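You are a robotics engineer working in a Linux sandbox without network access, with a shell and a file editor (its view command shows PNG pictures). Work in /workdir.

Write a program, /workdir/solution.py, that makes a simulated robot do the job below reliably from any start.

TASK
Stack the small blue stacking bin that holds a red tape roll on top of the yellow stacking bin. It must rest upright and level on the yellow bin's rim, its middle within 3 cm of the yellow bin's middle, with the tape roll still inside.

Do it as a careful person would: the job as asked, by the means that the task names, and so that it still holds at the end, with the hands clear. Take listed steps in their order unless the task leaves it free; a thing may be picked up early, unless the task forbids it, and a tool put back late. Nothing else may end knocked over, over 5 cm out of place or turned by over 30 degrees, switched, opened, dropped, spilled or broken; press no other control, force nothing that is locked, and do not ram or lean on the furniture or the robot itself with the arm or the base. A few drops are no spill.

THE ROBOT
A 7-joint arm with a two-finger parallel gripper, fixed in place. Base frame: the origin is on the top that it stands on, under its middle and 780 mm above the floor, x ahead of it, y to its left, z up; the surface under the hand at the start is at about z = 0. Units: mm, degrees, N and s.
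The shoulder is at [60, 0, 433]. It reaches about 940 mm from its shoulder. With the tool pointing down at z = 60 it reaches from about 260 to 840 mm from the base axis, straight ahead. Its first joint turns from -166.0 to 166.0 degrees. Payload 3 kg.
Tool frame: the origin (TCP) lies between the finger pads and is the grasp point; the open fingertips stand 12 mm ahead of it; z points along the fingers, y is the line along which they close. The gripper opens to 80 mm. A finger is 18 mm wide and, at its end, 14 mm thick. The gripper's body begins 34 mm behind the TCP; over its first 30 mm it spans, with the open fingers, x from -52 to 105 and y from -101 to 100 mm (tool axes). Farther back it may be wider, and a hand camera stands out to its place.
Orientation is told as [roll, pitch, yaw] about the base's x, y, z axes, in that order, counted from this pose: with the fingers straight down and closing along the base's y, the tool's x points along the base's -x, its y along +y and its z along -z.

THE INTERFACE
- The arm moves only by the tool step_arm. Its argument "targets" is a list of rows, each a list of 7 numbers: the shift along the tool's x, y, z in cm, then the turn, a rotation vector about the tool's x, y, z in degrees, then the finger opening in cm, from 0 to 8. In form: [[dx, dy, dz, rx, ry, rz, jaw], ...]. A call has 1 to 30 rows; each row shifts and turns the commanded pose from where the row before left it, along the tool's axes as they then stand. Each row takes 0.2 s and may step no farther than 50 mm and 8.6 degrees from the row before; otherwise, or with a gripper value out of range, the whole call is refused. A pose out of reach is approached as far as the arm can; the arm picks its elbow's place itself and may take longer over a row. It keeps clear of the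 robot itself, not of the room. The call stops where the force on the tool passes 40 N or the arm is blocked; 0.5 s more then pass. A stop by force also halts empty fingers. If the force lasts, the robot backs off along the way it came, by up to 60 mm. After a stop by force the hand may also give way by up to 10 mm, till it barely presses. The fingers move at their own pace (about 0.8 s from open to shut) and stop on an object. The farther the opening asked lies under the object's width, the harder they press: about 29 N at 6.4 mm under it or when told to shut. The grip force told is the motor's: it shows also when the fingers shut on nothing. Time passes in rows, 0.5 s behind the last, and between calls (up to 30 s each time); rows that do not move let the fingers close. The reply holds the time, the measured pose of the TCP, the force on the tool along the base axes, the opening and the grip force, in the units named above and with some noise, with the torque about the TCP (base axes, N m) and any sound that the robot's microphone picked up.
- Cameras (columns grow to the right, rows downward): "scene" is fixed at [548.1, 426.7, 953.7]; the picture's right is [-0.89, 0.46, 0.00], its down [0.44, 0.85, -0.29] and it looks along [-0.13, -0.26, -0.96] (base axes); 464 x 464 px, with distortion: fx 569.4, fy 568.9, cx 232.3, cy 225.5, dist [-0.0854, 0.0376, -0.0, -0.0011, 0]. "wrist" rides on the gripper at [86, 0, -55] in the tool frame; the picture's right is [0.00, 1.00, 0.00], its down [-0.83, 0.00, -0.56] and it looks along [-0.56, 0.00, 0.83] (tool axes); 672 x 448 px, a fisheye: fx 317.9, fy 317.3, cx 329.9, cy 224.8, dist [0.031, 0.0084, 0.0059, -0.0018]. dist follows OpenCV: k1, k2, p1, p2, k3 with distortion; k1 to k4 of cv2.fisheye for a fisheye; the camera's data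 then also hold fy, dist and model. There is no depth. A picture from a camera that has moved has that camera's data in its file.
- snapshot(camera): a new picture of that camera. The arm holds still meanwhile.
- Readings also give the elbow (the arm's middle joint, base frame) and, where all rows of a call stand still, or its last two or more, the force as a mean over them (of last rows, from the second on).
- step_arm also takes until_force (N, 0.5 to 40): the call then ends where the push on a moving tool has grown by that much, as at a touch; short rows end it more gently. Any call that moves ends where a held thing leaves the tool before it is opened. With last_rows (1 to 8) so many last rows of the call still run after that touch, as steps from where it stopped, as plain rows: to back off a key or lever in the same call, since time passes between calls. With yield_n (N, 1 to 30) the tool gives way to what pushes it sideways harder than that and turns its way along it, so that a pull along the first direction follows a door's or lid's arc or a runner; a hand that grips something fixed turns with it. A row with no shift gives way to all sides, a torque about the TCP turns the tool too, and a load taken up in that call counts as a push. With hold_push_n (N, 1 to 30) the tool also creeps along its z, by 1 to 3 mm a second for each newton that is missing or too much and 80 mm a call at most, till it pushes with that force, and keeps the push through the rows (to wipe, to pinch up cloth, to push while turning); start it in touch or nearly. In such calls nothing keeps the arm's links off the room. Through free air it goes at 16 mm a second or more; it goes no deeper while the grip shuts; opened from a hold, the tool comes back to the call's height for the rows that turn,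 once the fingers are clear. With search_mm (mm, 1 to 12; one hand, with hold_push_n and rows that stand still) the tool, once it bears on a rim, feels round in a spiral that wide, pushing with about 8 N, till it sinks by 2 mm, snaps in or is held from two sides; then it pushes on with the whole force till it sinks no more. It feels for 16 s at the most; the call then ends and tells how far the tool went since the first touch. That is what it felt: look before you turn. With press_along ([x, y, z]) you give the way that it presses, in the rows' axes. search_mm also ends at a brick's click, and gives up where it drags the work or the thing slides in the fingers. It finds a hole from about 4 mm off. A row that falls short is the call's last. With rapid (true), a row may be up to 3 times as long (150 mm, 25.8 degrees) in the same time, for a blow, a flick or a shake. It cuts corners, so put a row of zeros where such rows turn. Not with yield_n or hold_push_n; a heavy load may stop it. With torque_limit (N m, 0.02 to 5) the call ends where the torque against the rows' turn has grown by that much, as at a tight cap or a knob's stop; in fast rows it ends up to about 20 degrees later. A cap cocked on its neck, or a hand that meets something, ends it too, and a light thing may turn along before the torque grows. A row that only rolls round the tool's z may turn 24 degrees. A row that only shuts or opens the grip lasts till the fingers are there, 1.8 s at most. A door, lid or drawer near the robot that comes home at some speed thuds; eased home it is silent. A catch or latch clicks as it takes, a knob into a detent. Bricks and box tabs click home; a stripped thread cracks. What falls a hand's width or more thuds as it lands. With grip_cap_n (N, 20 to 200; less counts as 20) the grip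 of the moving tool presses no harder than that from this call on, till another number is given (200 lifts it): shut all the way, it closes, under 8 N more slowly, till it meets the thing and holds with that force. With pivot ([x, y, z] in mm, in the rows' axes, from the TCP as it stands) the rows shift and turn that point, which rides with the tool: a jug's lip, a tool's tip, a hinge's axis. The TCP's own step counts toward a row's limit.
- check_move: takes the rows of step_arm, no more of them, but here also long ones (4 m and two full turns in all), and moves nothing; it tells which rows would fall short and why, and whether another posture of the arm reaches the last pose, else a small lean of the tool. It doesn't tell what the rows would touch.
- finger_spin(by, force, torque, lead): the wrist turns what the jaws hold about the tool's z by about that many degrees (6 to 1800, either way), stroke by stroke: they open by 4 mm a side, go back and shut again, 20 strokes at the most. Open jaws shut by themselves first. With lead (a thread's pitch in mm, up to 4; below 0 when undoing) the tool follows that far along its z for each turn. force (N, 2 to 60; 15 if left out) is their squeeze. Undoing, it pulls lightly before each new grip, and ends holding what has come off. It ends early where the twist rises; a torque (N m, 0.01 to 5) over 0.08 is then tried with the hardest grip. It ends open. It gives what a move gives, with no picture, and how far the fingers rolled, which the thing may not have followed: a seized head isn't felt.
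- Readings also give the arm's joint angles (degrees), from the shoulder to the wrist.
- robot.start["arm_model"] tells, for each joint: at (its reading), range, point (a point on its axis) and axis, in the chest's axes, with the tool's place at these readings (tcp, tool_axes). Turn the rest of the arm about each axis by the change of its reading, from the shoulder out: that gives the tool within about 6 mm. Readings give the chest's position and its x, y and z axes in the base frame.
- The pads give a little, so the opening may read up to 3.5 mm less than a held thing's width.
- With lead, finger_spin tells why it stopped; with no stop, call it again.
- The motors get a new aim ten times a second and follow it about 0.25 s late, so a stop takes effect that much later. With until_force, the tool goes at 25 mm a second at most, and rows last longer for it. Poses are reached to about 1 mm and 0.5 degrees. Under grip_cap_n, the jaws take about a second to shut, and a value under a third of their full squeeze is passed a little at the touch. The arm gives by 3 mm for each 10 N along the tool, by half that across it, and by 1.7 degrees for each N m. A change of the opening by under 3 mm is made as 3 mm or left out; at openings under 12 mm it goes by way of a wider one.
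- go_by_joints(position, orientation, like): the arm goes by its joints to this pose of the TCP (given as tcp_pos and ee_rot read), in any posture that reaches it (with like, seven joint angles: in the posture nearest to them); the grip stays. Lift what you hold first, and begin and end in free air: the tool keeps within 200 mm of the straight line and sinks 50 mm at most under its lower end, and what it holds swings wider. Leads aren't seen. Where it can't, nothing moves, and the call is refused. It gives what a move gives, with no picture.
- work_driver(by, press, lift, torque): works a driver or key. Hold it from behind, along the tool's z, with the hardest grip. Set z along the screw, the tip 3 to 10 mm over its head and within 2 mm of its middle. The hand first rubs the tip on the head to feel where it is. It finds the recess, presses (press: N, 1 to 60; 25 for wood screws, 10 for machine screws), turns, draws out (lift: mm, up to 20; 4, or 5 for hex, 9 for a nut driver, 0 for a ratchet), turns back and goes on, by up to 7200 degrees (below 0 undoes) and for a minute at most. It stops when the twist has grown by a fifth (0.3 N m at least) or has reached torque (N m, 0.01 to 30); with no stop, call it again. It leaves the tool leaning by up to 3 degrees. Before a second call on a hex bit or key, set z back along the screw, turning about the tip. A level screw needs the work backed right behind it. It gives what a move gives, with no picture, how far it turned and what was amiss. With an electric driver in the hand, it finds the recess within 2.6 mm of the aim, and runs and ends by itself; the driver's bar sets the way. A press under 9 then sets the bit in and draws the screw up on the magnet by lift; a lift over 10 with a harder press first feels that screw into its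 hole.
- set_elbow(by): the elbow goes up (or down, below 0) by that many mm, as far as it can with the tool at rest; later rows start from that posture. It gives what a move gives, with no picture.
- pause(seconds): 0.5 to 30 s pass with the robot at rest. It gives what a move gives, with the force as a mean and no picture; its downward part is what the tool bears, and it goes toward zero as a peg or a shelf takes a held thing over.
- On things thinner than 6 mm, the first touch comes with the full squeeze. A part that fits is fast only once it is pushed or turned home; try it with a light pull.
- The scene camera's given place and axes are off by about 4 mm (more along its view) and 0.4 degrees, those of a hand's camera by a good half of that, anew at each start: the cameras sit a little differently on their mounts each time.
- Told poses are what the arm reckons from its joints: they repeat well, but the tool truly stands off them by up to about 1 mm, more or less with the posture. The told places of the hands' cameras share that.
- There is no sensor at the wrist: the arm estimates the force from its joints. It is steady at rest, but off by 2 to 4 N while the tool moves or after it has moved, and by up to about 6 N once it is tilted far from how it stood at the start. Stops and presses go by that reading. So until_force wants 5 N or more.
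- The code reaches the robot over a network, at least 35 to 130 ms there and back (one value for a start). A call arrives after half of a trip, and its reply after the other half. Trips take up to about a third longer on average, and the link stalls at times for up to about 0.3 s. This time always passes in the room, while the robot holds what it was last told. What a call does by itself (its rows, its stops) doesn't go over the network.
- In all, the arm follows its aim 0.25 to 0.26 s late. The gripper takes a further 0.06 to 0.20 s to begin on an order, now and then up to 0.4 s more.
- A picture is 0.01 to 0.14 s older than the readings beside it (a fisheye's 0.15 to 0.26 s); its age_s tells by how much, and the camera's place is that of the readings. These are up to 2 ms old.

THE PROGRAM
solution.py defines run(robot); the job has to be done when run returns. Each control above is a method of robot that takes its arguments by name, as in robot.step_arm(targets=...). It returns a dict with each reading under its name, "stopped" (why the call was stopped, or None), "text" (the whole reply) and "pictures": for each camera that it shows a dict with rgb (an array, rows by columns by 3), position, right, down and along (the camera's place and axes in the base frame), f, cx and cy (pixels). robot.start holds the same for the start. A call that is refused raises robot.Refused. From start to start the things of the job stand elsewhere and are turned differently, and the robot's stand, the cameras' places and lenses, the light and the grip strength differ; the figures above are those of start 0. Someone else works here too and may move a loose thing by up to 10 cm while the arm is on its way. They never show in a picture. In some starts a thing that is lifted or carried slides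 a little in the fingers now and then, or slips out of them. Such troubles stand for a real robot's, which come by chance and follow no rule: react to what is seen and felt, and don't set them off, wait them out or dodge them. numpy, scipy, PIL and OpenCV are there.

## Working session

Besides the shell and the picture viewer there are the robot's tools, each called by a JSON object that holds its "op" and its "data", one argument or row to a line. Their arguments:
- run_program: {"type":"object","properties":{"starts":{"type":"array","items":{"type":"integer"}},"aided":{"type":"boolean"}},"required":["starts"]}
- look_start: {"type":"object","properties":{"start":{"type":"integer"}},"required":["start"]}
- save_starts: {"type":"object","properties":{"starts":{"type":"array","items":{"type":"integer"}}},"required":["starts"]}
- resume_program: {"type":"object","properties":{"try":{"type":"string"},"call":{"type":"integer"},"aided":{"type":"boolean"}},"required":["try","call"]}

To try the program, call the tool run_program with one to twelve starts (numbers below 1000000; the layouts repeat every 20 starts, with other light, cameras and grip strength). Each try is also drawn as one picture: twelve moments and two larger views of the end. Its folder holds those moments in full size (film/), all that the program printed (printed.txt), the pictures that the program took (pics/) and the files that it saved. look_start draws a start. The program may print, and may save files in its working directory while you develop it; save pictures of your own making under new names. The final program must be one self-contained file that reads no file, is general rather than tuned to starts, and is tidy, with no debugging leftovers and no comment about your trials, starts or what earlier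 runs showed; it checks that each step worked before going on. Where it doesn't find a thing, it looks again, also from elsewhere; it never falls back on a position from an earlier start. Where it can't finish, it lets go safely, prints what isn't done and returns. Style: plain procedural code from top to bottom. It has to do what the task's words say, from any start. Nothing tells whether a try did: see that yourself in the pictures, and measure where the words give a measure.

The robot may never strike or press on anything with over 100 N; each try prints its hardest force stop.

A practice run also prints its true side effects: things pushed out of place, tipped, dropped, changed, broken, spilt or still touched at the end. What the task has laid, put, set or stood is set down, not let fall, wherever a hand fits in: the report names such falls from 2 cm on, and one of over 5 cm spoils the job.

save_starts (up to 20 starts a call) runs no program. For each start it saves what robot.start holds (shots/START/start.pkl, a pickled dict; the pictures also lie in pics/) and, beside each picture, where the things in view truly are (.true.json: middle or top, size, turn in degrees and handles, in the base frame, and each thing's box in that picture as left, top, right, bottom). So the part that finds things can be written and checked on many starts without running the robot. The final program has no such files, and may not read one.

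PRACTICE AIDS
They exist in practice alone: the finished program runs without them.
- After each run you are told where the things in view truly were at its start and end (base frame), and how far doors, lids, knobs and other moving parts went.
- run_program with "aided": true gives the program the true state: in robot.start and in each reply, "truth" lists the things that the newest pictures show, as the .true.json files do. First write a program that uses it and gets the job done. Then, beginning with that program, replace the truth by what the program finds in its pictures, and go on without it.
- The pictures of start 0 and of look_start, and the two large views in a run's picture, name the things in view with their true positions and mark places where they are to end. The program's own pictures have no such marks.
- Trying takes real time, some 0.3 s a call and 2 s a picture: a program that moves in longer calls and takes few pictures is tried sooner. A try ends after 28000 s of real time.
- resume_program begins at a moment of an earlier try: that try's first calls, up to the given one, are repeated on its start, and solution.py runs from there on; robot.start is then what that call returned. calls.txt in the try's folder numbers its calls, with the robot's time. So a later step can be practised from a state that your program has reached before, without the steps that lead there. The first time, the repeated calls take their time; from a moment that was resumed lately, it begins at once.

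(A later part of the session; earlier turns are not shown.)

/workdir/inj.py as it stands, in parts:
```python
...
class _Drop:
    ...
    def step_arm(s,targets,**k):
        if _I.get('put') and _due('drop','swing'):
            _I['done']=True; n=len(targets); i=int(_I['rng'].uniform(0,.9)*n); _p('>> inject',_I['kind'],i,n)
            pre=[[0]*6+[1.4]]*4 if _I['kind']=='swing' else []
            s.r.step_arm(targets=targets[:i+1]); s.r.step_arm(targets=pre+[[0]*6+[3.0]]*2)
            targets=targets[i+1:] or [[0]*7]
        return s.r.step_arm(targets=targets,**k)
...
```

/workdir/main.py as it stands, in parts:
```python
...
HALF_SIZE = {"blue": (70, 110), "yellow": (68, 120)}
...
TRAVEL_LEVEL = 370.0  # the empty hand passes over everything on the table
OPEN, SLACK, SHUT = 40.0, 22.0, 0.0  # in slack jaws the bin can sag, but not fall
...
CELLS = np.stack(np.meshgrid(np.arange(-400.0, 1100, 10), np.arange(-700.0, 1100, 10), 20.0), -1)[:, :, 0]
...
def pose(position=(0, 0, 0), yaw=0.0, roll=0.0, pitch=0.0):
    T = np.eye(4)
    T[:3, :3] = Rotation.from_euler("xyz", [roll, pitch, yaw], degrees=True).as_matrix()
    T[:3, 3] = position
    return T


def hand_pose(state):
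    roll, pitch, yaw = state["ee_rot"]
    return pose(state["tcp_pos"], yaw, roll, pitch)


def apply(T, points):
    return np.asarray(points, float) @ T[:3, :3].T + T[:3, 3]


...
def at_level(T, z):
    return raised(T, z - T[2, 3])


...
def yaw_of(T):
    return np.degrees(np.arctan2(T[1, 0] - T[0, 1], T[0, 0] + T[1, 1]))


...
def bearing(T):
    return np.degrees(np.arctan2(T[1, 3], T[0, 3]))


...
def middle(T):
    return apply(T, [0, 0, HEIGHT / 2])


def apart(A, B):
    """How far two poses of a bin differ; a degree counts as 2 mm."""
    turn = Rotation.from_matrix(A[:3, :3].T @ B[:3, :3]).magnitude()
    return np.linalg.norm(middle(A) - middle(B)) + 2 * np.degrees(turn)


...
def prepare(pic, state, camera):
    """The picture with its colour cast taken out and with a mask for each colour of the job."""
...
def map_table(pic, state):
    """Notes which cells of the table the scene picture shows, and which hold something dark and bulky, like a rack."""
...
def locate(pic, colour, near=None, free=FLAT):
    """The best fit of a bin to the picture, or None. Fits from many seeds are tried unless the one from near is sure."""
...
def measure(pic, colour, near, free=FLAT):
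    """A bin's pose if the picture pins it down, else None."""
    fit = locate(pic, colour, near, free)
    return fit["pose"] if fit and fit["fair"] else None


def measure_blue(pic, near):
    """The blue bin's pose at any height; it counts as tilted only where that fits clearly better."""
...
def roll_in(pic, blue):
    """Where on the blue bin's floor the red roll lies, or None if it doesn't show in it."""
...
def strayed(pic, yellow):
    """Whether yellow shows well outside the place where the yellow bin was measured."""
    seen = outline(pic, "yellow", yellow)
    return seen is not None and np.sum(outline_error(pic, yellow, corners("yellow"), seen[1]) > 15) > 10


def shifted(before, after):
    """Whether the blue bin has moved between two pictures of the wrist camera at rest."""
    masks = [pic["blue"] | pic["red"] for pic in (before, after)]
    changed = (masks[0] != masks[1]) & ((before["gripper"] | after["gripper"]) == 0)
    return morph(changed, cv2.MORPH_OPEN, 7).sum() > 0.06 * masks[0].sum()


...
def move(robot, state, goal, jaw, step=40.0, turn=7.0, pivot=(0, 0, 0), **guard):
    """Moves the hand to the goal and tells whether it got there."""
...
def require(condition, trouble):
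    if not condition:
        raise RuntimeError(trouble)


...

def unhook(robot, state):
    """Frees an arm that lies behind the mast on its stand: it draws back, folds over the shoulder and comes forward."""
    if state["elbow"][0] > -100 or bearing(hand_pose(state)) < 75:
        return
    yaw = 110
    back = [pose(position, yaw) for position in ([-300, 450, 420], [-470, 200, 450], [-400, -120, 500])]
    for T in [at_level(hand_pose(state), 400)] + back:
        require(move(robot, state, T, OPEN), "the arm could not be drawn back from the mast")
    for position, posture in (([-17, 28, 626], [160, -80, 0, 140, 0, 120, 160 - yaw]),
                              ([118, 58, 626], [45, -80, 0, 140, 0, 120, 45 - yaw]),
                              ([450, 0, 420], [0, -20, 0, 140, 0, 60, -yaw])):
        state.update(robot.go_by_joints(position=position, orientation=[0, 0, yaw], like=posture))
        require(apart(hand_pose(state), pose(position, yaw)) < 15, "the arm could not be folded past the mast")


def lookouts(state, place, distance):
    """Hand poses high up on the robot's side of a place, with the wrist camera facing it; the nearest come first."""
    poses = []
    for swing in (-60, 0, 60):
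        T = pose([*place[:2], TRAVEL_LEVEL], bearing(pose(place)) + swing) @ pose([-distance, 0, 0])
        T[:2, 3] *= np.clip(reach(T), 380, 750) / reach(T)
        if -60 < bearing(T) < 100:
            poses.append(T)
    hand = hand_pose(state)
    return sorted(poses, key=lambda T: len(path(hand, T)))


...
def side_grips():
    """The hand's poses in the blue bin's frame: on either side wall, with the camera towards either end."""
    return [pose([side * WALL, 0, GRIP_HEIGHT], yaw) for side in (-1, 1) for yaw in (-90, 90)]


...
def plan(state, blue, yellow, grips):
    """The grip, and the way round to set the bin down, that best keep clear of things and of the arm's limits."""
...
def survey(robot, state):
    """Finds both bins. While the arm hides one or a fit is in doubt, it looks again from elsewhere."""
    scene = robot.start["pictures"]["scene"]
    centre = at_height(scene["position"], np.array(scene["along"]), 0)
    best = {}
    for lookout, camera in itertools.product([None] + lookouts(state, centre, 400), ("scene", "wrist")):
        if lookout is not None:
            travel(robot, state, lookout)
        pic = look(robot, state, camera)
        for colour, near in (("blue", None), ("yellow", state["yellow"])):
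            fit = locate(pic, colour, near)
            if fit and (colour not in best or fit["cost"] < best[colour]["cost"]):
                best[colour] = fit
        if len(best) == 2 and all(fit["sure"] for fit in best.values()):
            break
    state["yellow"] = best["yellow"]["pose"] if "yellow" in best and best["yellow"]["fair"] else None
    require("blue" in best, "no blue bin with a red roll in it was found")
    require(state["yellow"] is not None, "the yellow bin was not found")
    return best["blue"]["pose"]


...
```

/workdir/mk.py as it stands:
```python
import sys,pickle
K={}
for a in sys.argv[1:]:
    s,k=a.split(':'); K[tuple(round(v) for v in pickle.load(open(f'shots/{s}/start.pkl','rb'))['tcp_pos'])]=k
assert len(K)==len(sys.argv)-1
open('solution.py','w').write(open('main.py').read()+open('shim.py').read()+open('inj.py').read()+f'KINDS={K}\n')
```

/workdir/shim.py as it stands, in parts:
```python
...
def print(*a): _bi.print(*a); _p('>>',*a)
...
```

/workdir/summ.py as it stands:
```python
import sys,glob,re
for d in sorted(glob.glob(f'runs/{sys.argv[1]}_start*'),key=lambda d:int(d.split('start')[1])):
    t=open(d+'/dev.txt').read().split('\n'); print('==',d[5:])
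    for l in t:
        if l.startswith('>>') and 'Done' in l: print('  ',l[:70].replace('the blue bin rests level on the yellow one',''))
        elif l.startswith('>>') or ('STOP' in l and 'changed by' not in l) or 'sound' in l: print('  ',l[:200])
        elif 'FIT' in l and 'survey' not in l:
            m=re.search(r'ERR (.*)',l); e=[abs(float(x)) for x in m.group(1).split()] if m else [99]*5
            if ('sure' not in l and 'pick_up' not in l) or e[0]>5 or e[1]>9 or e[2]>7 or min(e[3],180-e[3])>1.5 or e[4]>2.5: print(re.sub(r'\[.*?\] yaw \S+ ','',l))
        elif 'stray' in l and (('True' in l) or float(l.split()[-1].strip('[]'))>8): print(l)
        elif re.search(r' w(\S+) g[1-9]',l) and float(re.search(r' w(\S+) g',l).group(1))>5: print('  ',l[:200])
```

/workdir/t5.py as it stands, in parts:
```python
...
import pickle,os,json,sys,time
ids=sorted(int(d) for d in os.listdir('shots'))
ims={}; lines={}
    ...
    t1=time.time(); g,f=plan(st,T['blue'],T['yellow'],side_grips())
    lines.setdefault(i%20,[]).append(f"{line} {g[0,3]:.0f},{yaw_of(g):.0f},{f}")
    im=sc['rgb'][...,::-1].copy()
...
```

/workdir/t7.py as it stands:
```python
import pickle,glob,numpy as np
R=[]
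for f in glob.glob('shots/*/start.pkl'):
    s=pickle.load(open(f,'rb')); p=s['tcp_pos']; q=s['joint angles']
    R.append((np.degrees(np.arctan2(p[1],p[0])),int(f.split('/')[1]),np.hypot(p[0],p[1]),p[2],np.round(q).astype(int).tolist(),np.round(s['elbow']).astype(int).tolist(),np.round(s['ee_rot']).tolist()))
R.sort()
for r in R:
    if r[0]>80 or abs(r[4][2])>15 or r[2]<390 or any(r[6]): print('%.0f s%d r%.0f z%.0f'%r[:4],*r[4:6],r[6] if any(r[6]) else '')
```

{"op": "save_starts", "data": {
  "starts": [400,401,402,403,404,405,406,407,408,409,410,411,412,413,414,415,416,417,418,419]
}}

```text
shots/400: start.pkl, pics/000_scene.true.json, pics/000_wrist.true.json
shots/401: start.pkl, pics/000_scene.true.json, pics/000_wrist.true.json
shots/402: start.pkl, pics/000_scene.true.json, pics/000_wrist.true.json
shots/403: start.pkl, pics/000_scene.true.json, pics/000_wrist.true.json
shots/404: start.pkl, pics/000_scene.true.json, pics/000_wrist.true.json
shots/405: start.pkl, pics/000_scene.true.json, pics/000_wrist.true.json
shots/406: start.pkl, pics/000_scene.true.json, pics/000_wrist.true.json
shots/407: start.pkl, pics/000_scene.true.json, pics/000_wrist.true.json
shots/408: start.pkl, pics/000_scene.true.json, pics/000_wrist.true.json
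shots/409: start.pkl, pics/000_scene.true.json, pics/000_wrist.true.json
shots/410: start.pkl, pics/000_scene.true.json, pics/000_wrist.true.json
shots/411: start.pkl, pics/000_scene.true.json, pics/000_wrist.true.json
shots/412: start.pkl, pics/000_scene.true.json, pics/000_wrist.true.json
shots/413: start.pkl, pics/000_scene.true.json, pics/000_wrist.true.json
shots/414: start.pkl, pics/000_scene.true.json, pics/000_wrist.true.json
shots/415: start.pkl, pics/000_scene.true.json, pics/000_wrist.true.json
shots/416: start.pkl, pics/000_scene.true.json, pics/000_wrist.true.json
shots/417: start.pkl, pics/000_scene.true.json, pics/000_wrist.true.json
shots/418: start.pkl, pics/000_scene.true.json, pics/000_wrist.true.json
shots/419: start.pkl, pics/000_scene.true.json, pics/000_wrist.true.json
```

{"op": "save_starts", "data": {
  "starts": [420,421,422,423,424,425,426,427,428,429,430,431,432,433,434,435,436,437,438,439]
}}

```text
shots/420: start.pkl, pics/000_scene.true.json, pics/000_wrist.true.json
shots/421: start.pkl, pics/000_scene.true.json, pics/000_wrist.true.json
shots/422: start.pkl, pics/000_scene.true.json, pics/000_wrist.true.json
shots/423: start.pkl, pics/000_scene.true.json, pics/000_wrist.true.json
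shots/424: start.pkl, pics/000_scene.true.json, pics/000_wrist.true.json
shots/425: start.pkl, pics/000_scene.true.json, pics/000_wrist.true.json
shots/426: start.pkl, pics/000_scene.true.json, pics/000_wrist.true.json
shots/427: start.pkl, pics/000_scene.true.json, pics/000_wrist.true.json
shots/428: start.pkl, pics/000_scene.true.json, pics/000_wrist.true.json
shots/429: start.pkl, pics/000_scene.true.json, pics/000_wrist.true.json
shots/430: start.pkl, pics/000_scene.true.json, pics/000_wrist.true.json
shots/431: start.pkl, pics/000_scene.true.json, pics/000_wrist.true.json
shots/432: start.pkl, pics/000_scene.true.json, pics/000_wrist.true.json
shots/433: start.pkl, pics/000_scene.true.json, pics/000_wrist.true.json
shots/434: start.pkl, pics/000_scene.true.json, pics/000_wrist.true.json
shots/435: start.pkl, pics/000_scene.true.json, pics/000_wrist.true.json
shots/436: start.pkl, pics/000_scene.true.json, pics/000_wrist.true.json
shots/437: start.pkl, pics/000_scene.true.json, pics/000_wrist.true.json
shots/438: start.pkl, pics/000_scene.true.json, pics/000_wrist.true.json
shots/439: start.pkl, pics/000_scene.true.json, pics/000_wrist.true.json
```

{"op": "save_starts", "data": {
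  "starts": [440,441,442,443,444,445,446,447,448,449,450,451,452,453,454,455,456,457,458,459]
}}

```text
shots/440: start.pkl, pics/000_scene.true.json, pics/000_wrist.true.json
shots/441: start.pkl, pics/000_scene.true.json, pics/000_wrist.true.json
shots/442: start.pkl, pics/000_scene.true.json, pics/000_wrist.true.json
shots/443: start.pkl, pics/000_scene.true.json, pics/000_wrist.true.json
shots/444: start.pkl, pics/000_scene.true.json, pics/000_wrist.true.json
shots/445: start.pkl, pics/000_scene.true.json, pics/000_wrist.true.json
shots/446: start.pkl, pics/000_scene.true.json, pics/000_wrist.true.json
shots/447: start.pkl, pics/000_scene.true.json, pics/000_wrist.true.json
shots/448: start.pkl, pics/000_scene.true.json, pics/000_wrist.true.json
shots/449: start.pkl, pics/000_scene.true.json, pics/000_wrist.true.json
shots/450: start.pkl, pics/000_scene.true.json, pics/000_wrist.true.json
shots/451: start.pkl, pics/000_scene.true.json, pics/000_wrist.true.json
shots/452: start.pkl, pics/000_scene.true.json, pics/000_wrist.true.json
shots/453: start.pkl, pics/000_scene.true.json, pics/000_wrist.true.json
shots/454: start.pkl, pics/000_scene.true.json, pics/000_wrist.true.json
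shots/455: start.pkl, pics/000_scene.true.json, pics/000_wrist.true.json
shots/456: start.pkl, pics/000_scene.true.json, pics/000_wrist.true.json
shots/457: start.pkl, pics/000_scene.true.json, pics/000_wrist.true.json
shots/458: start.pkl, pics/000_scene.true.json, pics/000_wrist.true.json
shots/459: start.pkl, pics/000_scene.true.json, pics/000_wrist.true.json
```

{"op": "save_starts", "data": {
  "starts": [473,493,513,533,553,573,593,477,497,517,537,557,577,478,498,518,538,558,578,598]
}}

```text
shots/473: start.pkl, pics/000_scene.true.json, pics/000_wrist.true.json
shots/493: start.pkl, pics/000_scene.true.json, pics/000_wrist.true.json
shots/513: start.pkl, pics/000_scene.true.json, pics/000_wrist.true.json
shots/533: start.pkl, pics/000_scene.true.json, pics/000_wrist.true.json
shots/553: start.pkl, pics/000_scene.true.json, pics/000_wrist.true.json
shots/573: start.pkl, pics/000_scene.true.json, pics/000_wrist.true.json
shots/593: start.pkl, pics/000_scene.true.json, pics/000_wrist.true.json
shots/477: start.pkl, pics/000_scene.true.json, pics/000_wrist.true.json
shots/497: start.pkl, pics/000_scene.true.json, pics/000_wrist.true.json
shots/517: start.pkl, pics/000_scene.true.json, pics/000_wrist.true.json
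shots/537: start.pkl, pics/000_scene.true.json, pics/000_wrist.true.json
shots/557: start.pkl, pics/000_scene.true.json, pics/000_wrist.true.json
shots/577: start.pkl, pics/000_scene.true.json, pics/000_wrist.true.json
shots/478: start.pkl, pics/000_scene.true.json, pics/000_wrist.true.json
shots/498: start.pkl, pics/000_scene.true.json, pics/000_wrist.true.json
shots/518: start.pkl, pics/000_scene.true.json, pics/000_wrist.true.json
shots/538: start.pkl, pics/000_scene.true.json, pics/000_wrist.true.json
shots/558: start.pkl, pics/000_scene.true.json, pics/000_wrist.true.json
shots/578: start.pkl, pics/000_scene.true.json, pics/000_wrist.true.json
shots/598: start.pkl, pics/000_scene.true.json, pics/000_wrist.true.json
```

```bash
cd /workdir && sed -i 's/if r\[0\]>80 or abs(r\[4\]\[2\])>15 or r\[2\]<390 or any(r\[6\])/if r[1]>=400 and (r[0]>95 or abs(r[4][2])>45 or r[2]<390 or r[2]>650 or any(r[6]) or r[5][0]<-30)/' t7.py && python t7.py; python - <<'E'
s=open('/workdir/t5.py').read()
s=s.replace("ids=sorted(int(d) for d in os.listdir('shots'))","ids=sorted(int(d) for d in os.listdir('shots') if int(d)>200)")
s=s.replace("""lines.setdefault(i%20,[]).append(f"{line} {g[0,3]:.0f},{yaw_of(g):.0f},{f}")""","""lines.setdefault(i%20,[]).append((line if len(line)>5 else '')+f" {g[0,3]/65:+.0f}{yaw_of(g)/90:+.0f}/{f//180}")""")
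open('/workdir/t5.py','w').write(s)
E
python t5.py
```

```text
94 s578 r411 z326 [52, -20, 51, 150, 22, 45, 86] [-26, -7, 748] 
97 s598 r411 z337 [73, -16, 33, 149, 12, 46, 96] [11, -7, 756] 
104 s417 r514 z331 [123, 5, -13, 129, 1, 47, 109] [18, 99, 741] 
104 s557 r547 z277 [130, 16, -19, 124, 8, 42, 105] [-21, 142, 716] 
108 s478 r554 z361 [128, 9, -14, 118, 3, 53, 112] [-3, 115, 732] 
114 s458 r405 z295 [26, 59, 97, 143, -65, 70, -194] [263, 189, 605] 
116 s518 r560 z343 [11, -54, 95, 112, 57, 74, 86] [-210, 31, 614] 
0  -1+1/1 |  -1+1/1 | 440: [b radi 14 -0 c0.25 10] [y radi 14 -1 c0.35 10] -1+1/1
1  +1-1/0 |  +1-1/0 |  +1-1/0
2  -1+1/0 |  -1+1/0 | 442: [y radi 9 -0 c0.28 10] +1-1/0
3  -1-1/0 |  -1+1/0 | 443: [b radi 2 0 c0.29 10] -1-1/0
4  -1+1/0 |  -1+1/0 |  -1+1/0
5 405: [y radi 4 -0 c0.32 10] -1-1/1 |  -1-1/1 |  -1-1/1
6  -1-1/1 |  -1+1/0 |  -1-1/1
7  -1-1/0 | 427: [b radi 5 0 c0.49 10] +1-1/0 |  +1-1/0
8  +1+1/0 |  -1+1/0 |  -1+1/0
9  -1+1/1 |  -1+1/1 |  -1+1/1
10  +1-1/0 |  +1-1/0 |  -1+1/0
11  +1-1/0 |  +1-1/0 |  +1-1/0
12  +1+1/0 |  +1+1/0 |  +1+1/0
13  -1+1/0 |  -1+1/0 |  -1+1/0 |  -1+1/0 |  +1-1/1 |  -1+1/0 |  -1+1/0 |  -1+1/0 |  -1+1/0 |  -1+1/0 |  -1+1/0 |  -1+1/0 |  -1+1/0 |  -1+1/0 |  -1+1/0 |  -1+1/0 |  -1+1/0
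14  +1-1/0 |  +1-1/0 |  +1-1/0
15  +1+1/0 |  +1+1/0 |  +1+1/0
16  +1+1/0 |  +1+1/0 | 456: [b radi 7 0 c0.38 10] +1-1/0
17  +1-1/0 |  +1-1/0 |  +1-1/0 |  +1-1/0 |  +1-1/0 |  +1-1/0 |  +1-1/0 |  +1-1/0 | 437: [b radi 4 0 c0.30 10] [y fish 80 -89 c0.07 11] +1-1/0 |  +1-1/0 |  +1-1/0 |  +1-1/0 |  +1-1/0 |  +1-1/0 |  +1-1/0 |  +1-1/0
18  +1+1/0 |  +1+1/0 |  +1+1/0 |  +1+1/0 |  +1+1/0 |  +1+1/0 |  +1+1/0 |  +1+1/0 |  +1+1/0 |  +1+1/0 |  +1+1/0 |  +1+1/0 |  +1+1/0 |  +1+1/0 |  +1+1/1 |  +1+1/0
19  +1+1/0 |  -1+1/0 |  +1+1/0
1.922800064086914 0.45207786560058594
```

```bash
cd /workdir && python - <<'E'
s=open('main.py').read()
def rep(a,b):
    global s
    assert s.count(a)==1,(s.count(a),a)
    s=s.replace(a,b)
i=s.index('def unhook('); j=s.index('def lookouts(')
s=s[:i]+'''def take_posture(robot, state, position, yaw, heading, shoulder, elbow):
    """Goes by the joints to a pose with the fingers down and the arm in one upright plane."""
    like = [heading, shoulder, 0, elbow, 0, 180 - shoulder - elbow, heading - yaw]
    state.update(robot.go_by_joints(position=list(position), orientation=[0, 0, yaw], like=like))
    require(apart(hand_pose(state), pose(position, yaw)) < 15, "the arm could not be untwisted")


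def untwist(robot, state):
    """Brings a twisted arm into its plain posture.

    An arm that lies behind the mast on its stand first draws back and folds over its shoulder to get past the mast."""
    joints = state["joint angles"]
    if abs(joints[2]) < 60 and abs(joints[4]) < 40:
        return
    level = TRAVEL_LEVEL + 50
    move(robot, state, at_level(hand_pose(state), level), OPEN)
    if state["elbow"][0] < -100 and bearing(hand_pose(state)) > 75:
        for position in ([-300, 450, level], [-470, 200, 450], [-400, -120, 500]):
            require(move(robot, state, pose(position, 110), OPEN), "the arm could not be drawn back from the mast")
        take_posture(robot, state, [-17, 28, 626], 110, heading=160, shoulder=-80, elbow=140)
        take_posture(robot, state, [118, 58, 626], 110, heading=45, shoulder=-80, elbow=140)
    heading = np.clip(bearing(hand_pose(state)), -30, 75)
    position = apply(pose(yaw=heading), [480, 0, level])
    take_posture(robot, state, position, heading + 45, heading, shoulder=-10, elbow=130)


'''+s[j:]
rep('            unhook(robot, state)','            untwist(robot, state)')
rep('''    best = {}
''','''    best = dict.fromkeys(HALF_SIZE, {"pose": None, "cost": np.inf, "fair": False, "sure": False})
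''')
rep('''            fit = locate(pic, colour, near)
            if fit and (colour not in best or fit["cost"] < best[colour]["cost"]):
                best[colour] = fit
        if len(best) == 2 and all(fit["sure"] for fit in best.values()):
            break
    state["yellow"] = best["yellow"]["pose"] if "yellow" in best and best["yellow"]["fair"] else None
    require("blue" in best, "no blue bin with a red roll in it was found")
''','''            fit = None if best[colour]["sure"] else locate(pic, colour, near)
            if fit and fit["cost"] < best[colour]["cost"]:
                best[colour] = fit
        if best["blue"]["sure"] and best["yellow"]["sure"]:
            break
    state["yellow"] = best["yellow"]["pose"] if best["yellow"]["fair"] else None
    require(best["blue"]["pose"] is not None, "no blue bin with a red roll in it was found")
''')
open('main.py','w').write(s)
E
cat main.py shim.py > solution.py; python -c "import ast;ast.parse(open('solution.py').read())"
```

```text
(no output)
```

{"op": "run_program", "data": {
  "starts": [458,518,73,437,427,456,440,578,443,478],
  "aided": true
}}

```text
start 458: the program ran to its end; ended at 43 s after 30 calls; force stops 0; side effects: none; picture: runs/031_start458/film.png
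truly, at the start (base frame, mm): parts bin middle [240.0, 467.0, 38.0], turned 135.0 degrees; kit bin middle [2.0, 688.0, 38.0], turned -3.0 degrees
truly, at the end (base frame, mm): parts bin middle [1.0, 691.0, 113.0], turned -4.0 degrees; kit bin middle [2.0, 688.0, 38.0], turned -3.0 degrees; tape roll middle [-3.0, 693.0, 89.0], turned 0.0 degrees
Done: the blue bin rests level on the yellow one, 2 mm off its middle, with the roll inside.

start 518: the program ran to its end; ended at 54 s after 34 calls; force stops 0; side effects: none; picture: runs/031_start518/film.png
truly, at the start (base frame, mm): parts bin middle [240.0, 467.0, 38.0], turned 135.0 degrees; kit bin middle [2.0, 688.0, 38.0], turned -3.0 degrees
truly, at the end (base frame, mm): parts bin middle [0.0, 689.0, 113.0], turned -3.0 degrees; kit bin middle [2.0, 688.0, 38.0], turned -3.0 degrees; tape roll middle [9.0, 692.0, 89.0], turned 4.0 degrees
Done: the blue bin rests level on the yellow one, 3 mm off its middle, with the roll inside.

start 73: the program ran to its end; ended at 59 s after 35 calls; force stops 0; side effects: none; picture: runs/031_start73/film.png
truly, at the start (base frame, mm): parts bin middle [482.0, 511.0, 38.0], turned 135.0 degrees; kit bin middle [141.0, 675.0, 38.0], turned -93.0 degrees
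truly, at the end (base frame, mm): parts bin middle [141.0, 674.0, 113.0], turned -93.0 degrees; kit bin middle [141.0, 675.0, 38.0], turned -93.0 degrees; tape roll middle [148.0, 674.0, 89.0], turned -89.0 degrees
Done: the blue bin rests level on the yellow one, 2 mm off its middle, with the roll inside.

start 437: the program ran to its end; ended at 34 s after 28 calls; force stops 0; side effects: none; picture: runs/031_start437/film.png
truly, at the start (base frame, mm): parts bin middle [315.0, 414.0, 38.0], turned 135.0 degrees; kit bin middle [84.0, 750.0, 38.0], turned -119.0 degrees; tape roll middle [315.0, 414.0, 14.0], turned 135.0 degrees
truly, at the end (base frame, mm): parts bin middle [83.0, 748.0, 113.0], turned -119.0 degrees; kit bin middle [84.0, 750.0, 38.0], turned -119.0 degrees; tape roll middle [83.0, 747.0, 89.0], turned -119.0 degrees; field coil middle [365.0, 844.0, 171.0], turned 135.0 degrees; field coil middle [332.0, 878.0, 172.0], turned 136.0 degrees; field coil middle [399.0, 811.0, 172.0], turned 134.0 degrees; field coil middle [299.0, 910.0, 172.0], turned 135.0 degrees; field coil middle [431.0, 777.0, 172.0], turned 134.0 degrees; field coil middle [265.0, 943.0, 171.0], turned 137.0 degrees; field coil middle [406.0, 884.0, 172.0], turned 136.0 degrees; field coil middle [372.0, 918.0, 172.0], turned 136.0 degrees; field coil middle [439.0, 850.0, 172.0], turned 133.0 degrees; field coil middle [339.0, 950.0, 172.0], turned 134.0 degrees; field coil middle [472.0, 818.0, 172.0], turned 136.0 degrees; field coil middle [305.0, 984.0, 172.0], turned 136.0 degrees
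Done: the blue bin rests level on the yellow one, 3 mm off its middle, with the roll inside.

start 427: the program ran to its end; ended at 39 s after 28 calls; force stops 0; side effects: none; picture: runs/031_start427/film.png
truly, at the start (base frame, mm): parts bin middle [500.0, 235.0, 38.0], turned 90.0 degrees; kit bin middle [306.0, 483.0, 38.0], turned 78.0 degrees; tape roll middle [500.0, 235.0, 14.0], turned 90.0 degrees; field coil middle [804.0, 295.0, 172.0], turned 89.0 degrees; field coil middle [805.0, 342.0, 172.0], turned 89.0 degrees; field coil middle [805.0, 389.0, 171.0], turned 90.0 degrees; field coil middle [862.0, 295.0, 172.0], turned 91.0 degrees; field coil middle [805.0, 436.0, 172.0], turned 91.0 degrees; field coil middle [861.0, 342.0, 172.0], turned 88.0 degrees
truly, at the end (base frame, mm): parts bin middle [307.0, 484.0, 113.0], turned 78.0 degrees; kit bin middle [306.0, 483.0, 38.0], turned 78.0 degrees; tape roll middle [309.0, 508.0, 89.0], turned 78.0 degrees
Done: the blue bin rests level on the yellow one, 1 mm off its middle, with the roll inside.

start 456: the program ran to its end; ended at 31 s after 27 calls; force stops 0; side effects: none; picture: runs/031_start456/film.png
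truly, at the start (base frame, mm): parts bin middle [550.0, 222.0, 38.0], turned 90.0 degrees; kit bin middle [491.0, 505.0, 38.0], turned 117.0 degrees; tape roll middle [550.0, 222.0, 14.0], turned 90.0 degrees; field coil middle [854.0, 295.0, 172.0], turned 89.0 degrees; field coil middle [855.0, 341.0, 172.0], turned 89.0 degrees
truly, at the end (base frame, mm): parts bin middle [492.0, 504.0, 113.0], turned 117.0 degrees; kit bin middle [491.0, 505.0, 38.0], turned 117.0 degrees; tape roll middle [490.0, 509.0, 89.0], turned 117.0 degrees
Done: the blue bin rests level on the yellow one, 2 mm off its middle, with the roll inside.

start 440: the program ran to its end; ended at 34 s after 28 calls; force stops 0; side effects: none; picture: runs/031_start440/film.png
truly, at the start (base frame, mm): parts bin middle [370.0, 219.0, 38.0], turned 0.0 degrees; kit bin middle [616.0, 168.0, 38.0], turned 156.0 degrees; tape roll middle [370.0, 219.0, 14.0], turned 0.0 degrees; field coil middle [545.0, -204.0, 172.0], turned -1.0 degrees; field coil middle [591.0, -205.0, 172.0], turned -1.0 degrees; field coil middle [639.0, -205.0, 171.0], turned 0.0 degrees; field coil middle [686.0, -205.0, 172.0], turned 1.0 degrees
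truly, at the end (base frame, mm): parts bin middle [621.0, 167.0, 113.0], turned -24.0 degrees; kit bin middle [616.0, 168.0, 38.0], turned 156.0 degrees; tape roll middle [621.0, 168.0, 89.0], turned -24.0 degrees; field coil middle [591.0, -205.0, 172.0], turned -1.0 degrees; field coil middle [545.0, -204.0, 172.0], turned -1.0 degrees; field coil middle [639.0, -205.0, 171.0], turned 0.0 degrees; field coil middle [686.0, -205.0, 172.0], turned 1.0 degrees; field coil middle [732.0, -205.0, 172.0], turned 0.0 degrees; field coil middle [591.0, -262.0, 172.0], turned -2.0 degrees; field coil middle [545.0, -262.0, 172.0], turned 1.0 degrees; field coil middle [638.0, -262.0, 172.0], turned 1.0 degrees; field coil middle [780.0, -204.0, 171.0], turned 2.0 degrees; field coil middle [686.0, -262.0, 172.0], turned 1.0 degrees
Done: the blue bin rests level on the yellow one, 5 mm off its middle, with the roll inside.

start 578: the program ran to its end; ended at 40 s after 28 calls; force stops 0; side effects: none; picture: runs/031_start578/film.png
truly, at the start (base frame, mm): parts bin middle [240.0, 467.0, 38.0], turned 135.0 degrees; kit bin middle [2.0, 688.0, 38.0], turned -3.0 degrees; tape roll middle [240.0, 467.0, 14.0], turned 135.0 degrees
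truly, at the end (base frame, mm): parts bin middle [2.0, 685.0, 113.0], turned 177.0 degrees; kit bin middle [2.0, 688.0, 38.0], turned -3.0 degrees; tape roll middle [-21.0, 688.0, 89.0], turned 177.0 degrees; field coil middle [328.0, 811.0, 172.0], turned 134.0 degrees; field coil middle [294.0, 844.0, 171.0], turned 135.0 degrees; field coil middle [360.0, 777.0, 172.0], turned 134.0 degrees; field coil middle [261.0, 878.0, 172.0], turned 136.0 degrees; field coil middle [228.0, 910.0, 172.0], turned 135.0 degrees; field coil middle [194.0, 943.0, 171.0], turned 137.0 degrees
Done: the blue bin rests level on the yellow one, 1 mm off its middle, with the roll inside.

start 443: the program ran to its end; ended at 31 s after 28 calls; force stops 0; side effects: none; picture: runs/031_start443/film.png
truly, at the start (base frame, mm): parts bin middle [541.0, 70.0, 38.0], turned 90.0 degrees; kit bin middle [449.0, 287.0, 38.0], turned 73.0 degrees; tape roll middle [541.0, 70.0, 14.0], turned 90.0 degrees
truly, at the end (base frame, mm): parts bin middle [446.0, 289.0, 113.0], turned 73.0 degrees; kit bin middle [449.0, 287.0, 38.0], turned 73.0 degrees; tape roll middle [445.0, 288.0, 89.0], turned 73.0 degrees
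Done: the blue bin rests level on the yellow one, 4 mm off its middle, with the roll inside.

start 478: the program ran to its end; ended at 38 s after 27 calls; force stops 0; side effects: none; picture: runs/031_start478/film.png
truly, at the start (base frame, mm): parts bin middle [240.0, 467.0, 38.0], turned 135.0 degrees; kit bin middle [2.0, 688.0, 38.0], turned -3.0 degrees
truly, at the end (base frame, mm): parts bin middle [1.0, 689.0, 113.0], turned -3.0 degrees; kit bin middle [2.0, 688.0, 38.0], turned -3.0 degrees; tape roll middle [-13.0, 687.0, 89.0], turned -2.0 degrees
Done: the blue bin rests level on the yellow one, 1 mm off its middle, with the roll inside.
```

```bash
cd /workdir && python summ.py 031 | cut -c1-190 | grep -v Done | sed 's/q\[[^]]*\]//' | tr '\n' ' ' | sed 's/==/\n/g; s/>> //g; s/  */ /g'; echo; for s in 458 427; do echo; grep -v FIT runs/031_start$s/dev.txt | cut -c1-190 | sed 's/ F\[[^]]*\]//' | grep -E 'step|go_b' | head -14; done
```

```text
 031_start73 shifted False 136747 0.012 0.0 
 031_start427 shifted False 136447 0.034 0.014 
 031_start437 shifted False 142832 0.01 0.0 
 031_start440 shifted False 135133 0.008 0.0 
 031_start443 shifted False 150975 0.03 0.002 
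 031_start456 shifted False 136255 0.011 0.001 
 031_start458 shifted False 137464 0.024 0.001 
 031_start478 shifted False 134077 0.007 0.0 
 031_start518 shifted False 135823 0.007 0.0 
 031_start578 shifted False 143625 0.005 0.0 

#1 step n4 t1.4 [-165 369 420] [0 -0 0] w39.9 g0 q[22 59 115 136 -52 83 -198]
#2 go_b n0 t7.6 [124 464 420] [0 0 120] w39.9 g0 q[75 -13 6 135 2 58 -40] |tape [240 467 14] y135 t0
#5 step n2 t10.7 [125 464 370] [0 0 120] w39.9 g0 q[75 -9 7 138 2 51 -39]
#6 step n15 t14.3 [265 492 370] [0 0 -135] w39.9 g0 q[69 2 -1 126 -0 52 -157]
#7 step n5 t15.9 [265 494 202] [-0 0 -136] w39.9 g0 q[71 20 -3 130 3 30 -159]
#9 step n4 t17.6 [197 516 102] [0 0 -135] w39.9 g0 q[77 34 -2 128 3 18 -152]
#11 step n6 t21.0 [196 515 51] [0 -0 -135] w39.9 g0 q[78 42 -2 124 4 14 -152]
#12 step n1 t22.2 [196 515 52] [0 0 -135] w3.8 g34 q[77 42 -2 124 4 14 -153]
#14 step n7 t24.4 [195 514 222] [-0 -0 -134] w3.8 g35 q[78 17 -3 131 2 32 -152] |blue [240 467 199] y136 t2 |tape [248 460 175] y139 t2
#15 step n26 t30.1 [40 658 232] [15 0 87] w3.8 g35 q[102 34 -14 101 31 49 -18] |blue [-29 662 226] y-3 t15 |tape [-40 663 205] y1 t15
#17 step n3 t31.7 [66 685 222] [0 -0 86] w3.8 g35 q[110 41 -23 95 20 48 -8] |blue [0 690 198] y-4 t2 |tape [-4 691 174] y0 t2
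#18 step n3 t32.9 [67 685 158] [0 0 86] w3.8 g35 q[107 47 -20 93 22 44 -9] |blue [1 690 134] y-4 t3 |tape [-4 690 110] y0 t3
#21 step n4 t34.9 [67 686 141] [0 -0 86] w3.8 g35 q[106 49 -19 92 22 42 -10] |blue [1 691 117] y-4 t3 |tape [-3 691 93] y0 t3
#22 step n19 t36.4 [67 686 138] [-0 -0 86] w3.8 g34 q[106 49 -19 92 22 41 -10] |blue [1 691 114] y-3 t1 |tape [-3 692 90] y1 t1 STOP stopped in row 4: the force on the tool change

#3 step n2 t3.4 [507 235 370] [0 -0 0] w39.9 g0 q[26 -3 1 132 0 51 28]
#4 step n26 t9.2 [535 235 370] [-0 -0 -180] w39.9 g0 q[25 1 1 127 0 52 -154]
#5 step n5 t10.8 [535 235 203] [0 -0 180] w39.9 g0 q[27 19 -1 131 1 30 -154]
#7 step n4 t12.5 [499 301 101] [0 0 -180] w39.9 g0 q[34 34 0 127 -2 18 -144]
#9 step n5 t16.0 [498 301 53] [0 0 -180] w39.9 g0 q[34 42 0 124 -1 14 -145]
#10 step n1 t17.2 [498 301 52] [0 0 -180] w3.8 g40 q[34 42 0 124 -1 14 -145]
#12 step n7 t19.5 [499 300 222] [-0 0 -180] w3.8 g40 q[32 17 2 132 -0 32 -146] |blue [501 234 207] y90 t1 |tape [501 234 183] y90 t1
#13 step n13 t22.7 [352 517 231] [15 0 168] w3.8 g40 q[57 30 5 105 -8 60 -102] |blue [339 451 234] y78 t15 |tape [340 468 205] y78 t15
#15 step n3 t24.2 [320 548 222] [0 0 167] w3.8 g40 q[57 27 8 115 -6 39 -99] |blue [307 483 207] y77 t0 |tape [310 507 183] y78 t0
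#16 step n3 t25.6 [318 547 157] [0 0 167] w3.8 g40 q[59 34 6 114 -6 32 -98] |blue [306 483 142] y77 t0 |tape [308 507 118] y78 t0
#19 step n4 t27.4 [318 548 141] [-0 0 168] w3.8 g39 q[59 36 6 114 -7 30 -98] |blue [306 484 126] y78 t0 |tape [309 507 102] y78 t0
#20 step n19 t30.5 [318 549 128] [0 0 168] w3.8 g40 q[59 38 6 113 -7 29 -98] |blue [306 484 113] y78 t0 |tape [309 508 89] y78 t0 STOP stopped in row 12: the force on the tool ch
#22 step n1 t31.9 [319 548 128] [-0 -0 168] w21.7 g0 q[58 38 6 113 -7 29 -99] |blue [307 484 113] y78 t0
#24 step n1 t33.2 [319 548 128] [-0 -0 168] w39.9 g0 q[58 38 6 113 -7 29 -99]
```

```bash
cd /workdir && cat > fuzz.py <<'E'
import pickle,glob,sys,traceback,numpy as np,warnings
import main as M
from multiprocessing import Pool
warnings.simplefilter('error')
def job(f):
    rng=np.random.default_rng(abs(hash(f))%2**32); bad=[]; n=0
    L=pickle.load(open(f,'rb'))
    for e in [L[i] for i in rng.permutation(len(L))[:4]]:
        for cam,p in e['pictures'].items():
            p=dict(p); k=rng.random()
            if k<.05: p['rgb']=p['rgb']*0
            elif k<.1: p['rgb']=p['rgb']*0+255
            elif k<.15: p['rgb']=p['rgb']*0+np.array([20,60,200],np.uint8)
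            elif k<.2: p['rgb']=rng.integers(0,255,p['rgb'].shape).astype(np.uint8)
            elif k<.3: p['rgb']=np.ascontiguousarray(p['rgb'][...,::-1])
            st=dict(e['state'],camera_offset=0.,risk=np.full(M.CELLS.shape[:2],.07))
            try:
                pic=M.prepare(p,st,cam)
                if cam=='scene': M.map_table(pic,st)
                near=M.pose([*(np.array(st['tcp_pos'][:2])+rng.normal(0,100,2)),rng.choice([0,75,200])],rng.uniform(-180,180),rng.normal(0,15))
                b=M.measure_blue(pic,near); M.measure(pic,'blue',near,M.ACROSS); M.measure(pic,'yellow',near); M.strayed(pic,near); M.roll_in(pic,near if b is None else b); M.shifted(pic,pic)
                M.locate(pic,'blue'); n+=1
                if b is not None: M.plan(st,b,near,M.side_grips()); M.lookouts(st,M.middle(b),130)
            except Exception: bad.append(traceback.format_exc()[-400:])
    return n,bad
if __name__=='__main__':
    F=sorted(glob.glob('runs/01[5-7]_*/log.pkl')+glob.glob('runs/031_*/log.pkl'))
    R=Pool(4).map(job,F); print(sum(r[0] for r in R))
    for b in set(b for r in R for b in r[1]): print(b)
E
OMP_NUM_THREADS=1 OPENBLAS_NUM_THREADS=1 timeout 560 python fuzz.py
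```

```text
197Exception ignored in: <_io.FileIO name='runs/015_start44/log.pkl' mode='rb' closefd=True>
Traceback (most recent call last):
  File "/workdir/fuzz.py", line 7, in job
    L=pickle.load(open(f,'rb'))
ResourceWarning: unclosed file <_io.BufferedReader name='runs/015_start44/log.pkl'>
Exception ignored in: <_io.FileIO name='runs/015_start52/log.pkl' mode='rb' closefd=True>
Traceback (most recent call last):
  File "/workdir/fuzz.py", line 7, in job
    L=pickle.load(open(f,'rb'))
ResourceWarning: unclosed file <_io.BufferedReader name='runs/015_start52/log.pkl'>
Exception ignored in: <_io.FileIO name='runs/015_start40/log.pkl' mode='rb' closefd=True>
Traceback (most recent call last):
  File "/workdir/fuzz.py", line 7, in job
    L=pickle.load(open(f,'rb'))
ResourceWarning: unclosed file <_io.BufferedReader name='runs/015_start40/log.pkl'>
Exception ignored in: <_io.FileIO name='runs/015_start56/log.pkl' mode='rb' closefd=True>
Traceback (most recent call last):
  File "/workdir/fuzz.py", line 7, in job
    L=pickle.load(open(f,'rb'))
ResourceWarning: unclosed file <_io.BufferedReader name='runs/015_start56/log.pkl'>
Exception ignored in: <_io.FileIO name='runs/015_start42/log.pkl' mode='rb' closefd=True>
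Traceback (most recent call last):
  File "/workdir/fuzz.py", line 7, in job
    L=pickle.load(open(f,'rb'))
ResourceWarning: unclosed file <_io.BufferedReader name='runs/015_start42/log.pkl'>
Exception ignored in: <_io.FileIO name='runs/015_start47/log.pkl' mode='rb' closefd=True>
Traceback (most recent call last):
  File "/workdir/fuzz.py", line 7, in job
    L=pickle.load(open(f,'rb'))
ResourceWarning: unclosed file <_io.BufferedReader name='runs/015_start47/log.pkl'>
Exception ignored in: <_io.FileIO name='runs/015_start54/log.pkl' mode='rb' closefd=True>
Traceback (most recent call last):
  File "/workdir/fuzz.py", line 7, in job
    L=pickle.load(open(f,'rb'))
ResourceWarning: unclosed file <_io.BufferedReader name='runs/015_start54/log.pkl'>
Exception ignored in: <_io.FileIO name='runs/015_start43/log.pkl' mode='rb' closefd=True>
Traceback (most recent call last):
  File "/workdir/fuzz.py", line 7, in job
    L=pickle.load(open(f,'rb'))
ResourceWarning: unclosed file <_io.BufferedReader name='runs/015_start43/log.pkl'>
Exception ignored in: <_io.FileIO name='runs/015_start60/log.pkl' mode='rb' closefd=True>
Traceback (most recent call last):
  File "/workdir/fuzz.py", line 7, in job
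    L=pickle.load(open(f,'rb'))
ResourceWarning: unclosed file <_io.BufferedReader name='runs/015_start60/log.pkl'>
Exception ignored in: <_io.FileIO name='runs/016_start41/log.pkl' mode='rb' closefd=True>
Traceback (most recent call last):
  File "/workdir/fuzz.py", line 7, in job
    L=pickle.load(open(f,'rb'))
ResourceWarning: unclosed file <_io.BufferedReader name='runs/016_start41/log.pkl'>
Exception ignored in: <_io.FileIO name='runs/015_start51/log.pkl' mode='rb' closefd=True>
Traceback (most recent call last):
  File "/workdir/fuzz.py", line 7, in job
    L=pickle.load(open(f,'rb'))
ResourceWarning: unclosed file <_io.BufferedReader name='runs/015_start51/log.pkl'>
Exception ignored in: <_io.FileIO name='runs/015_start62/log.pkl' mode='rb' closefd=True>
Traceback (most recent call last):
  File "/workdir/fuzz.py", line 7, in job
    L=pickle.load(open(f,'rb'))
ResourceWarning: unclosed file <_io.BufferedReader name='runs/015_start62/log.pkl'>
Exception ignored in: <_io.FileIO name='runs/015_start55/log.pkl' mode='rb' closefd=True>
Traceback (most recent call last):
  File "/workdir/fuzz.py", line 7, in job
    L=pickle.load(open(f,'rb'))
ResourceWarning: unclosed file <_io.BufferedReader name='runs/015_start55/log.pkl'>
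Exception ignored in: <_io.FileIO name='runs/016_start45/log.pkl' mode='rb' closefd=True>
Traceback (most recent call last):
  File "/workdir/fuzz.py", line 7, in job
    L=pickle.load(open(f,'rb'))
ResourceWarning: unclosed file <_io.BufferedReader name='runs/016_start45/log.pkl'>
Exception ignored in: <_io.FileIO name='runs/016_start48/log.pkl' mode='rb' closefd=True>
Traceback (most recent call last):
  File "/workdir/fuzz.py", line 7, in job
    L=pickle.load(open(f,'rb'))
ResourceWarning: unclosed file <_io.BufferedReader name='runs/016_start48/log.pkl'>
Exception ignored in: <_io.FileIO name='runs/016_start49/log.pkl' mode='rb' closefd=True>
Traceback (most recent call last):
  File "/workdir/fuzz.py", line 7, in job
    L=pickle.load(open(f,'rb'))
ResourceWarning: unclosed file <_io.BufferedReader name='runs/016_start49/log.pkl'>
Exception ignored in: <_io.FileIO name='runs/016_start46/log.pkl' mode='rb' closefd=True>
Traceback (most recent call last):
  File "/workdir/fuzz.py", line 7, in job
    L=pickle.load(open(f,'rb'))
ResourceWarning: unclosed file <_io.BufferedReader name='runs/016_start46/log.pkl'>
Exception ignored in: <_io.FileIO name='runs/016_start53/log.pkl' mode='rb' closefd=True>
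Traceback (most recent call last):
  File "/workdir/fuzz.py", line 7, in job
    L=pickle.load(open(f,'rb'))
ResourceWarning: unclosed file <_io.BufferedReader name='runs/016_start53/log.pkl'>
Exception ignored in: <_io.FileIO name='runs/016_start57/log.pkl' mode='rb' closefd=True>
Traceback (most recent call last):
  File "/workdir/fuzz.py", line 7, in job
    L=pickle.load(open(f,'rb'))
ResourceWarning: unclosed file <_io.BufferedReader name='runs/016_start57/log.pkl'>
Exception ignored in: <_io.FileIO name='runs/016_start50/log.pkl' mode='rb' closefd=True>
Traceback (most recent call last):
  File "/workdir/fuzz.py", line 7, in job
    L=pickle.load(open(f,'rb'))
ResourceWarning: unclosed file <_io.BufferedReader name='runs/016_start50/log.pkl'>
Exception ignored in: <_io.FileIO name='runs/016_start54/log.pkl' mode='rb' closefd=True>
Traceback (most recent call last):
  File "/workdir/fuzz.py", line 7, in job
    L=pickle.load(open(f,'rb'))
ResourceWarning: unclosed file <_io.BufferedReader name='runs/016_start54/log.pkl'>
Exception ignored in: <_io.FileIO name='runs/017_start61/log.pkl' mode='rb' closefd=True>
Traceback (most recent call last):
  File "/workdir/fuzz.py", line 7, in job
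    L=pickle.load(open(f,'rb'))
ResourceWarning: unclosed file <_io.BufferedReader name='runs/017_start61/log.pkl'>
Exception ignored in: <_io.FileIO name='runs/016_start58/log.pkl' mode='rb' closefd=True>
Traceback (most recent call last):
  File "/workdir/fuzz.py", line 7, in job
    L=pickle.load(open(f,'rb'))
ResourceWarning: unclosed file <_io.BufferedReader name='runs/016_start58/log.pkl'>
Exception ignored in: <_io.FileIO name='runs/017_start65/log.pkl' mode='rb' closefd=True>
Traceback (most recent call last):
  File "/workdir/fuzz.py", line 7, in job
    L=pickle.load(open(f,'rb'))
ResourceWarning: unclosed file <_io.BufferedReader name='runs/017_start65/log.pkl'>
Exception ignored in: <_io.FileIO name='runs/016_start59/log.pkl' mode='rb' closefd=True>
Traceback (most recent call last):
  File "/workdir/fuzz.py", line 7, in job
    L=pickle.load(open(f,'rb'))
ResourceWarning: unclosed file <_io.BufferedReader name='runs/016_start59/log.pkl'>
Exception ignored in: <_io.FileIO name='runs/016_start55/log.pkl' mode='rb' closefd=True>
Traceback (most recent call last):
  File "/workdir/fuzz.py", line 7, in job
    L=pickle.load(open(f,'rb'))
ResourceWarning: unclosed file <_io.BufferedReader name='runs/016_start55/log.pkl'>
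Exception ignored in: <_io.FileIO name='runs/017_start63/log.pkl' mode='rb' closefd=True>
Traceback (most recent call last):
  File "/workdir/fuzz.py", line 7, in job
    L=pickle.load(open(f,'rb'))
ResourceWarning: unclosed file <_io.BufferedReader name='runs/017_start63/log.pkl'>
Exception ignored in: <_io.FileIO name='runs/017_start66/log.pkl' mode='rb' closefd=True>
Traceback (most recent call last):
  File "/workdir/fuzz.py", line 7, in job
    L=pickle.load(open(f,'rb'))
ResourceWarning: unclosed file <_io.BufferedReader name='runs/017_start66/log.pkl'>
Exception ignored in: <_io.FileIO name='runs/017_start68/log.pkl' mode='rb' closefd=True>
Traceback (most recent call last):
  File "/workdir/fuzz.py", line 7, in job
    L=pickle.load(open(f,'rb'))
ResourceWarning: unclosed file <_io.BufferedReader name='runs/017_start68/log.pkl'>
Exception ignored in: <_io.FileIO name='runs/017_start64/log.pkl' mode='rb' closefd=True>
Traceback (most recent call last):
  File "/workdir/fuzz.py", line 7, in job
    L=pickle.load(open(f,'rb'))
ResourceWarning: unclosed file <_io.BufferedReader name='runs/017_start64/log.pkl'>
Exception ignored in: <_io.FileIO name='runs/017_start71/log.pkl' mode='rb' closefd=True>
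Traceback (most recent call last):
  File "/workdir/fuzz.py", line 7, in job
    L=pickle.load(open(f,'rb'))
ResourceWarning: unclosed file <_io.BufferedReader name='runs/017_start71/log.pkl'>
Exception ignored in: <_io.FileIO name='runs/017_start69/log.pkl' mode='rb' closefd=True>
Traceback (most recent call last):
  File "/workdir/fuzz.py", line 7, in job
    L=pickle.load(open(f,'rb'))
ResourceWarning: unclosed file <_io.BufferedReader name='runs/017_start69/log.pkl'>
Exception ignored in: <_io.FileIO name='runs/017_start67/log.pkl' mode='rb' closefd=True>
Traceback (most recent call last):
  File "/workdir/fuzz.py", line 7, in job
    L=pickle.load(open(f,'rb'))
ResourceWarning: unclosed file <_io.BufferedReader name='runs/017_start67/log.pkl'>
Exception ignored in: <_io.FileIO name='runs/017_start70/log.pkl' mode='rb' closefd=True>
Traceback (most recent call last):
  File "/workdir/fuzz.py", line 7, in job
    L=pickle.load(open(f,'rb'))
ResourceWarning: unclosed file <_io.BufferedReader name='runs/017_start70/log.pkl'>
Exception ignored in: <_io.FileIO name='runs/017_start72/log.pkl' mode='rb' closefd=True>
Traceback (most recent call last):
  File "/workdir/fuzz.py", line 7, in job
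    L=pickle.load(open(f,'rb'))
ResourceWarning: unclosed file <_io.BufferedReader name='runs/017_start72/log.pkl'>
Exception ignored in: <_io.FileIO name='runs/031_start427/log.pkl' mode='rb' closefd=True>
Traceback (most recent call last):
  File "/workdir/fuzz.py", line 7, in job
    L=pickle.load(open(f,'rb'))
ResourceWarning: unclosed file <_io.BufferedReader name='runs/031_start427/log.pkl'>
Exception ignored in: <_io.FileIO name='runs/031_start443/log.pkl' mode='rb' closefd=True>
Traceback (most recent call last):
  File "/workdir/fuzz.py", line 7, in job
    L=pickle.load(open(f,'rb'))
ResourceWarning: unclosed file <_io.BufferedReader name='runs/031_start443/log.pkl'>
Exception ignored in: <_io.FileIO name='runs/031_start437/log.pkl' mode='rb' closefd=True>
Traceback (most recent call last):
  File "/workdir/fuzz.py", line 7, in job
    L=pickle.load(open(f,'rb'))
ResourceWarning: unclosed file <_io.BufferedReader name='runs/031_start437/log.pkl'>
Exception ignored in: <_io.FileIO name='runs/031_start440/log.pkl' mode='rb' closefd=True>
Traceback (most recent call last):
  File "/workdir/fuzz.py", line 7, in job
    L=pickle.load(open(f,'rb'))
ResourceWarning: unclosed file <_io.BufferedReader name='runs/031_start440/log.pkl'>
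Exception ignored in: <_io.FileIO name='runs/031_start478/log.pkl' mode='rb' closefd=True>
Traceback (most recent call last):
  File "/workdir/fuzz.py", line 7, in job
    L=pickle.load(open(f,'rb'))
ResourceWarning: unclosed file <_io.BufferedReader name='runs/031_start478/log.pkl'>
Exception ignored in: <_io.FileIO name='runs/017_start73/log.pkl' mode='rb' closefd=True>
Traceback (most recent call last):
  File "/workdir/fuzz.py", line 7, in job
    L=pickle.load(open(f,'rb'))
ResourceWarning: unclosed file <_io.BufferedReader name='runs/017_start73/log.pkl'>
Exception ignored in: <_io.FileIO name='runs/031_start73/log.pkl' mode='rb' closefd=True>
Traceback (most recent call last):
  File "/workdir/fuzz.py", line 7, in job
    L=pickle.load(open(f,'rb'))
ResourceWarning: unclosed file <_io.BufferedReader name='runs/031_start73/log.pkl'>
Exception ignored in: <_io.FileIO name='runs/031_start518/log.pkl' mode='rb' closefd=True>
Traceback (most recent call last):
  File "/workdir/fuzz.py", line 7, in job
    L=pickle.load(open(f,'rb'))
ResourceWarning: unclosed file <_io.BufferedReader name='runs/031_start518/log.pkl'>
Exception ignored in: <_io.FileIO name='runs/031_start456/log.pkl' mode='rb' closefd=True>
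Traceback (most recent call last):
  File "/workdir/fuzz.py", line 7, in job
    L=pickle.load(open(f,'rb'))
ResourceWarning: unclosed file <_io.BufferedReader name='runs/031_start456/log.pkl'>
Exception ignored in: <_io.FileIO name='runs/031_start578/log.pkl' mode='rb' closefd=True>
Traceback (most recent call last):
  File "/workdir/fuzz.py", line 7, in job
    L=pickle.load(open(f,'rb'))
ResourceWarning: unclosed file <_io.BufferedReader name='runs/031_start578/log.pkl'>
Exception ignored in: <_io.FileIO name='runs/031_start458/log.pkl' mode='rb' closefd=True>
Traceback (most recent call last):
  File "/workdir/fuzz.py", line 7, in job
    L=pickle.load(open(f,'rb'))
ResourceWarning: unclosed file <_io.BufferedReader name='runs/031_start458/log.pkl'>
Exception ignored in: <function Pool.__del__ at 0x7f47297fa980>
Traceback (most recent call last):
ResourceWarning: unclosed running multiprocessing pool <multiprocessing.pool.Pool state=RUN pool_size=4>
```

```bash
cd /workdir && sed -i 's/pre+\[\[0\]\*6+\[3.0\]\]\*2/pre+[[0]*6+[8.0]]*6/' inj.py && python mk.py 402:drop 404:drop 406:drop 407:drop 410:swing 411:swing 415:drop 416:swing && python -c "import ast;ast.parse(open('solution.py').read())"
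```

```text
(no output)
```

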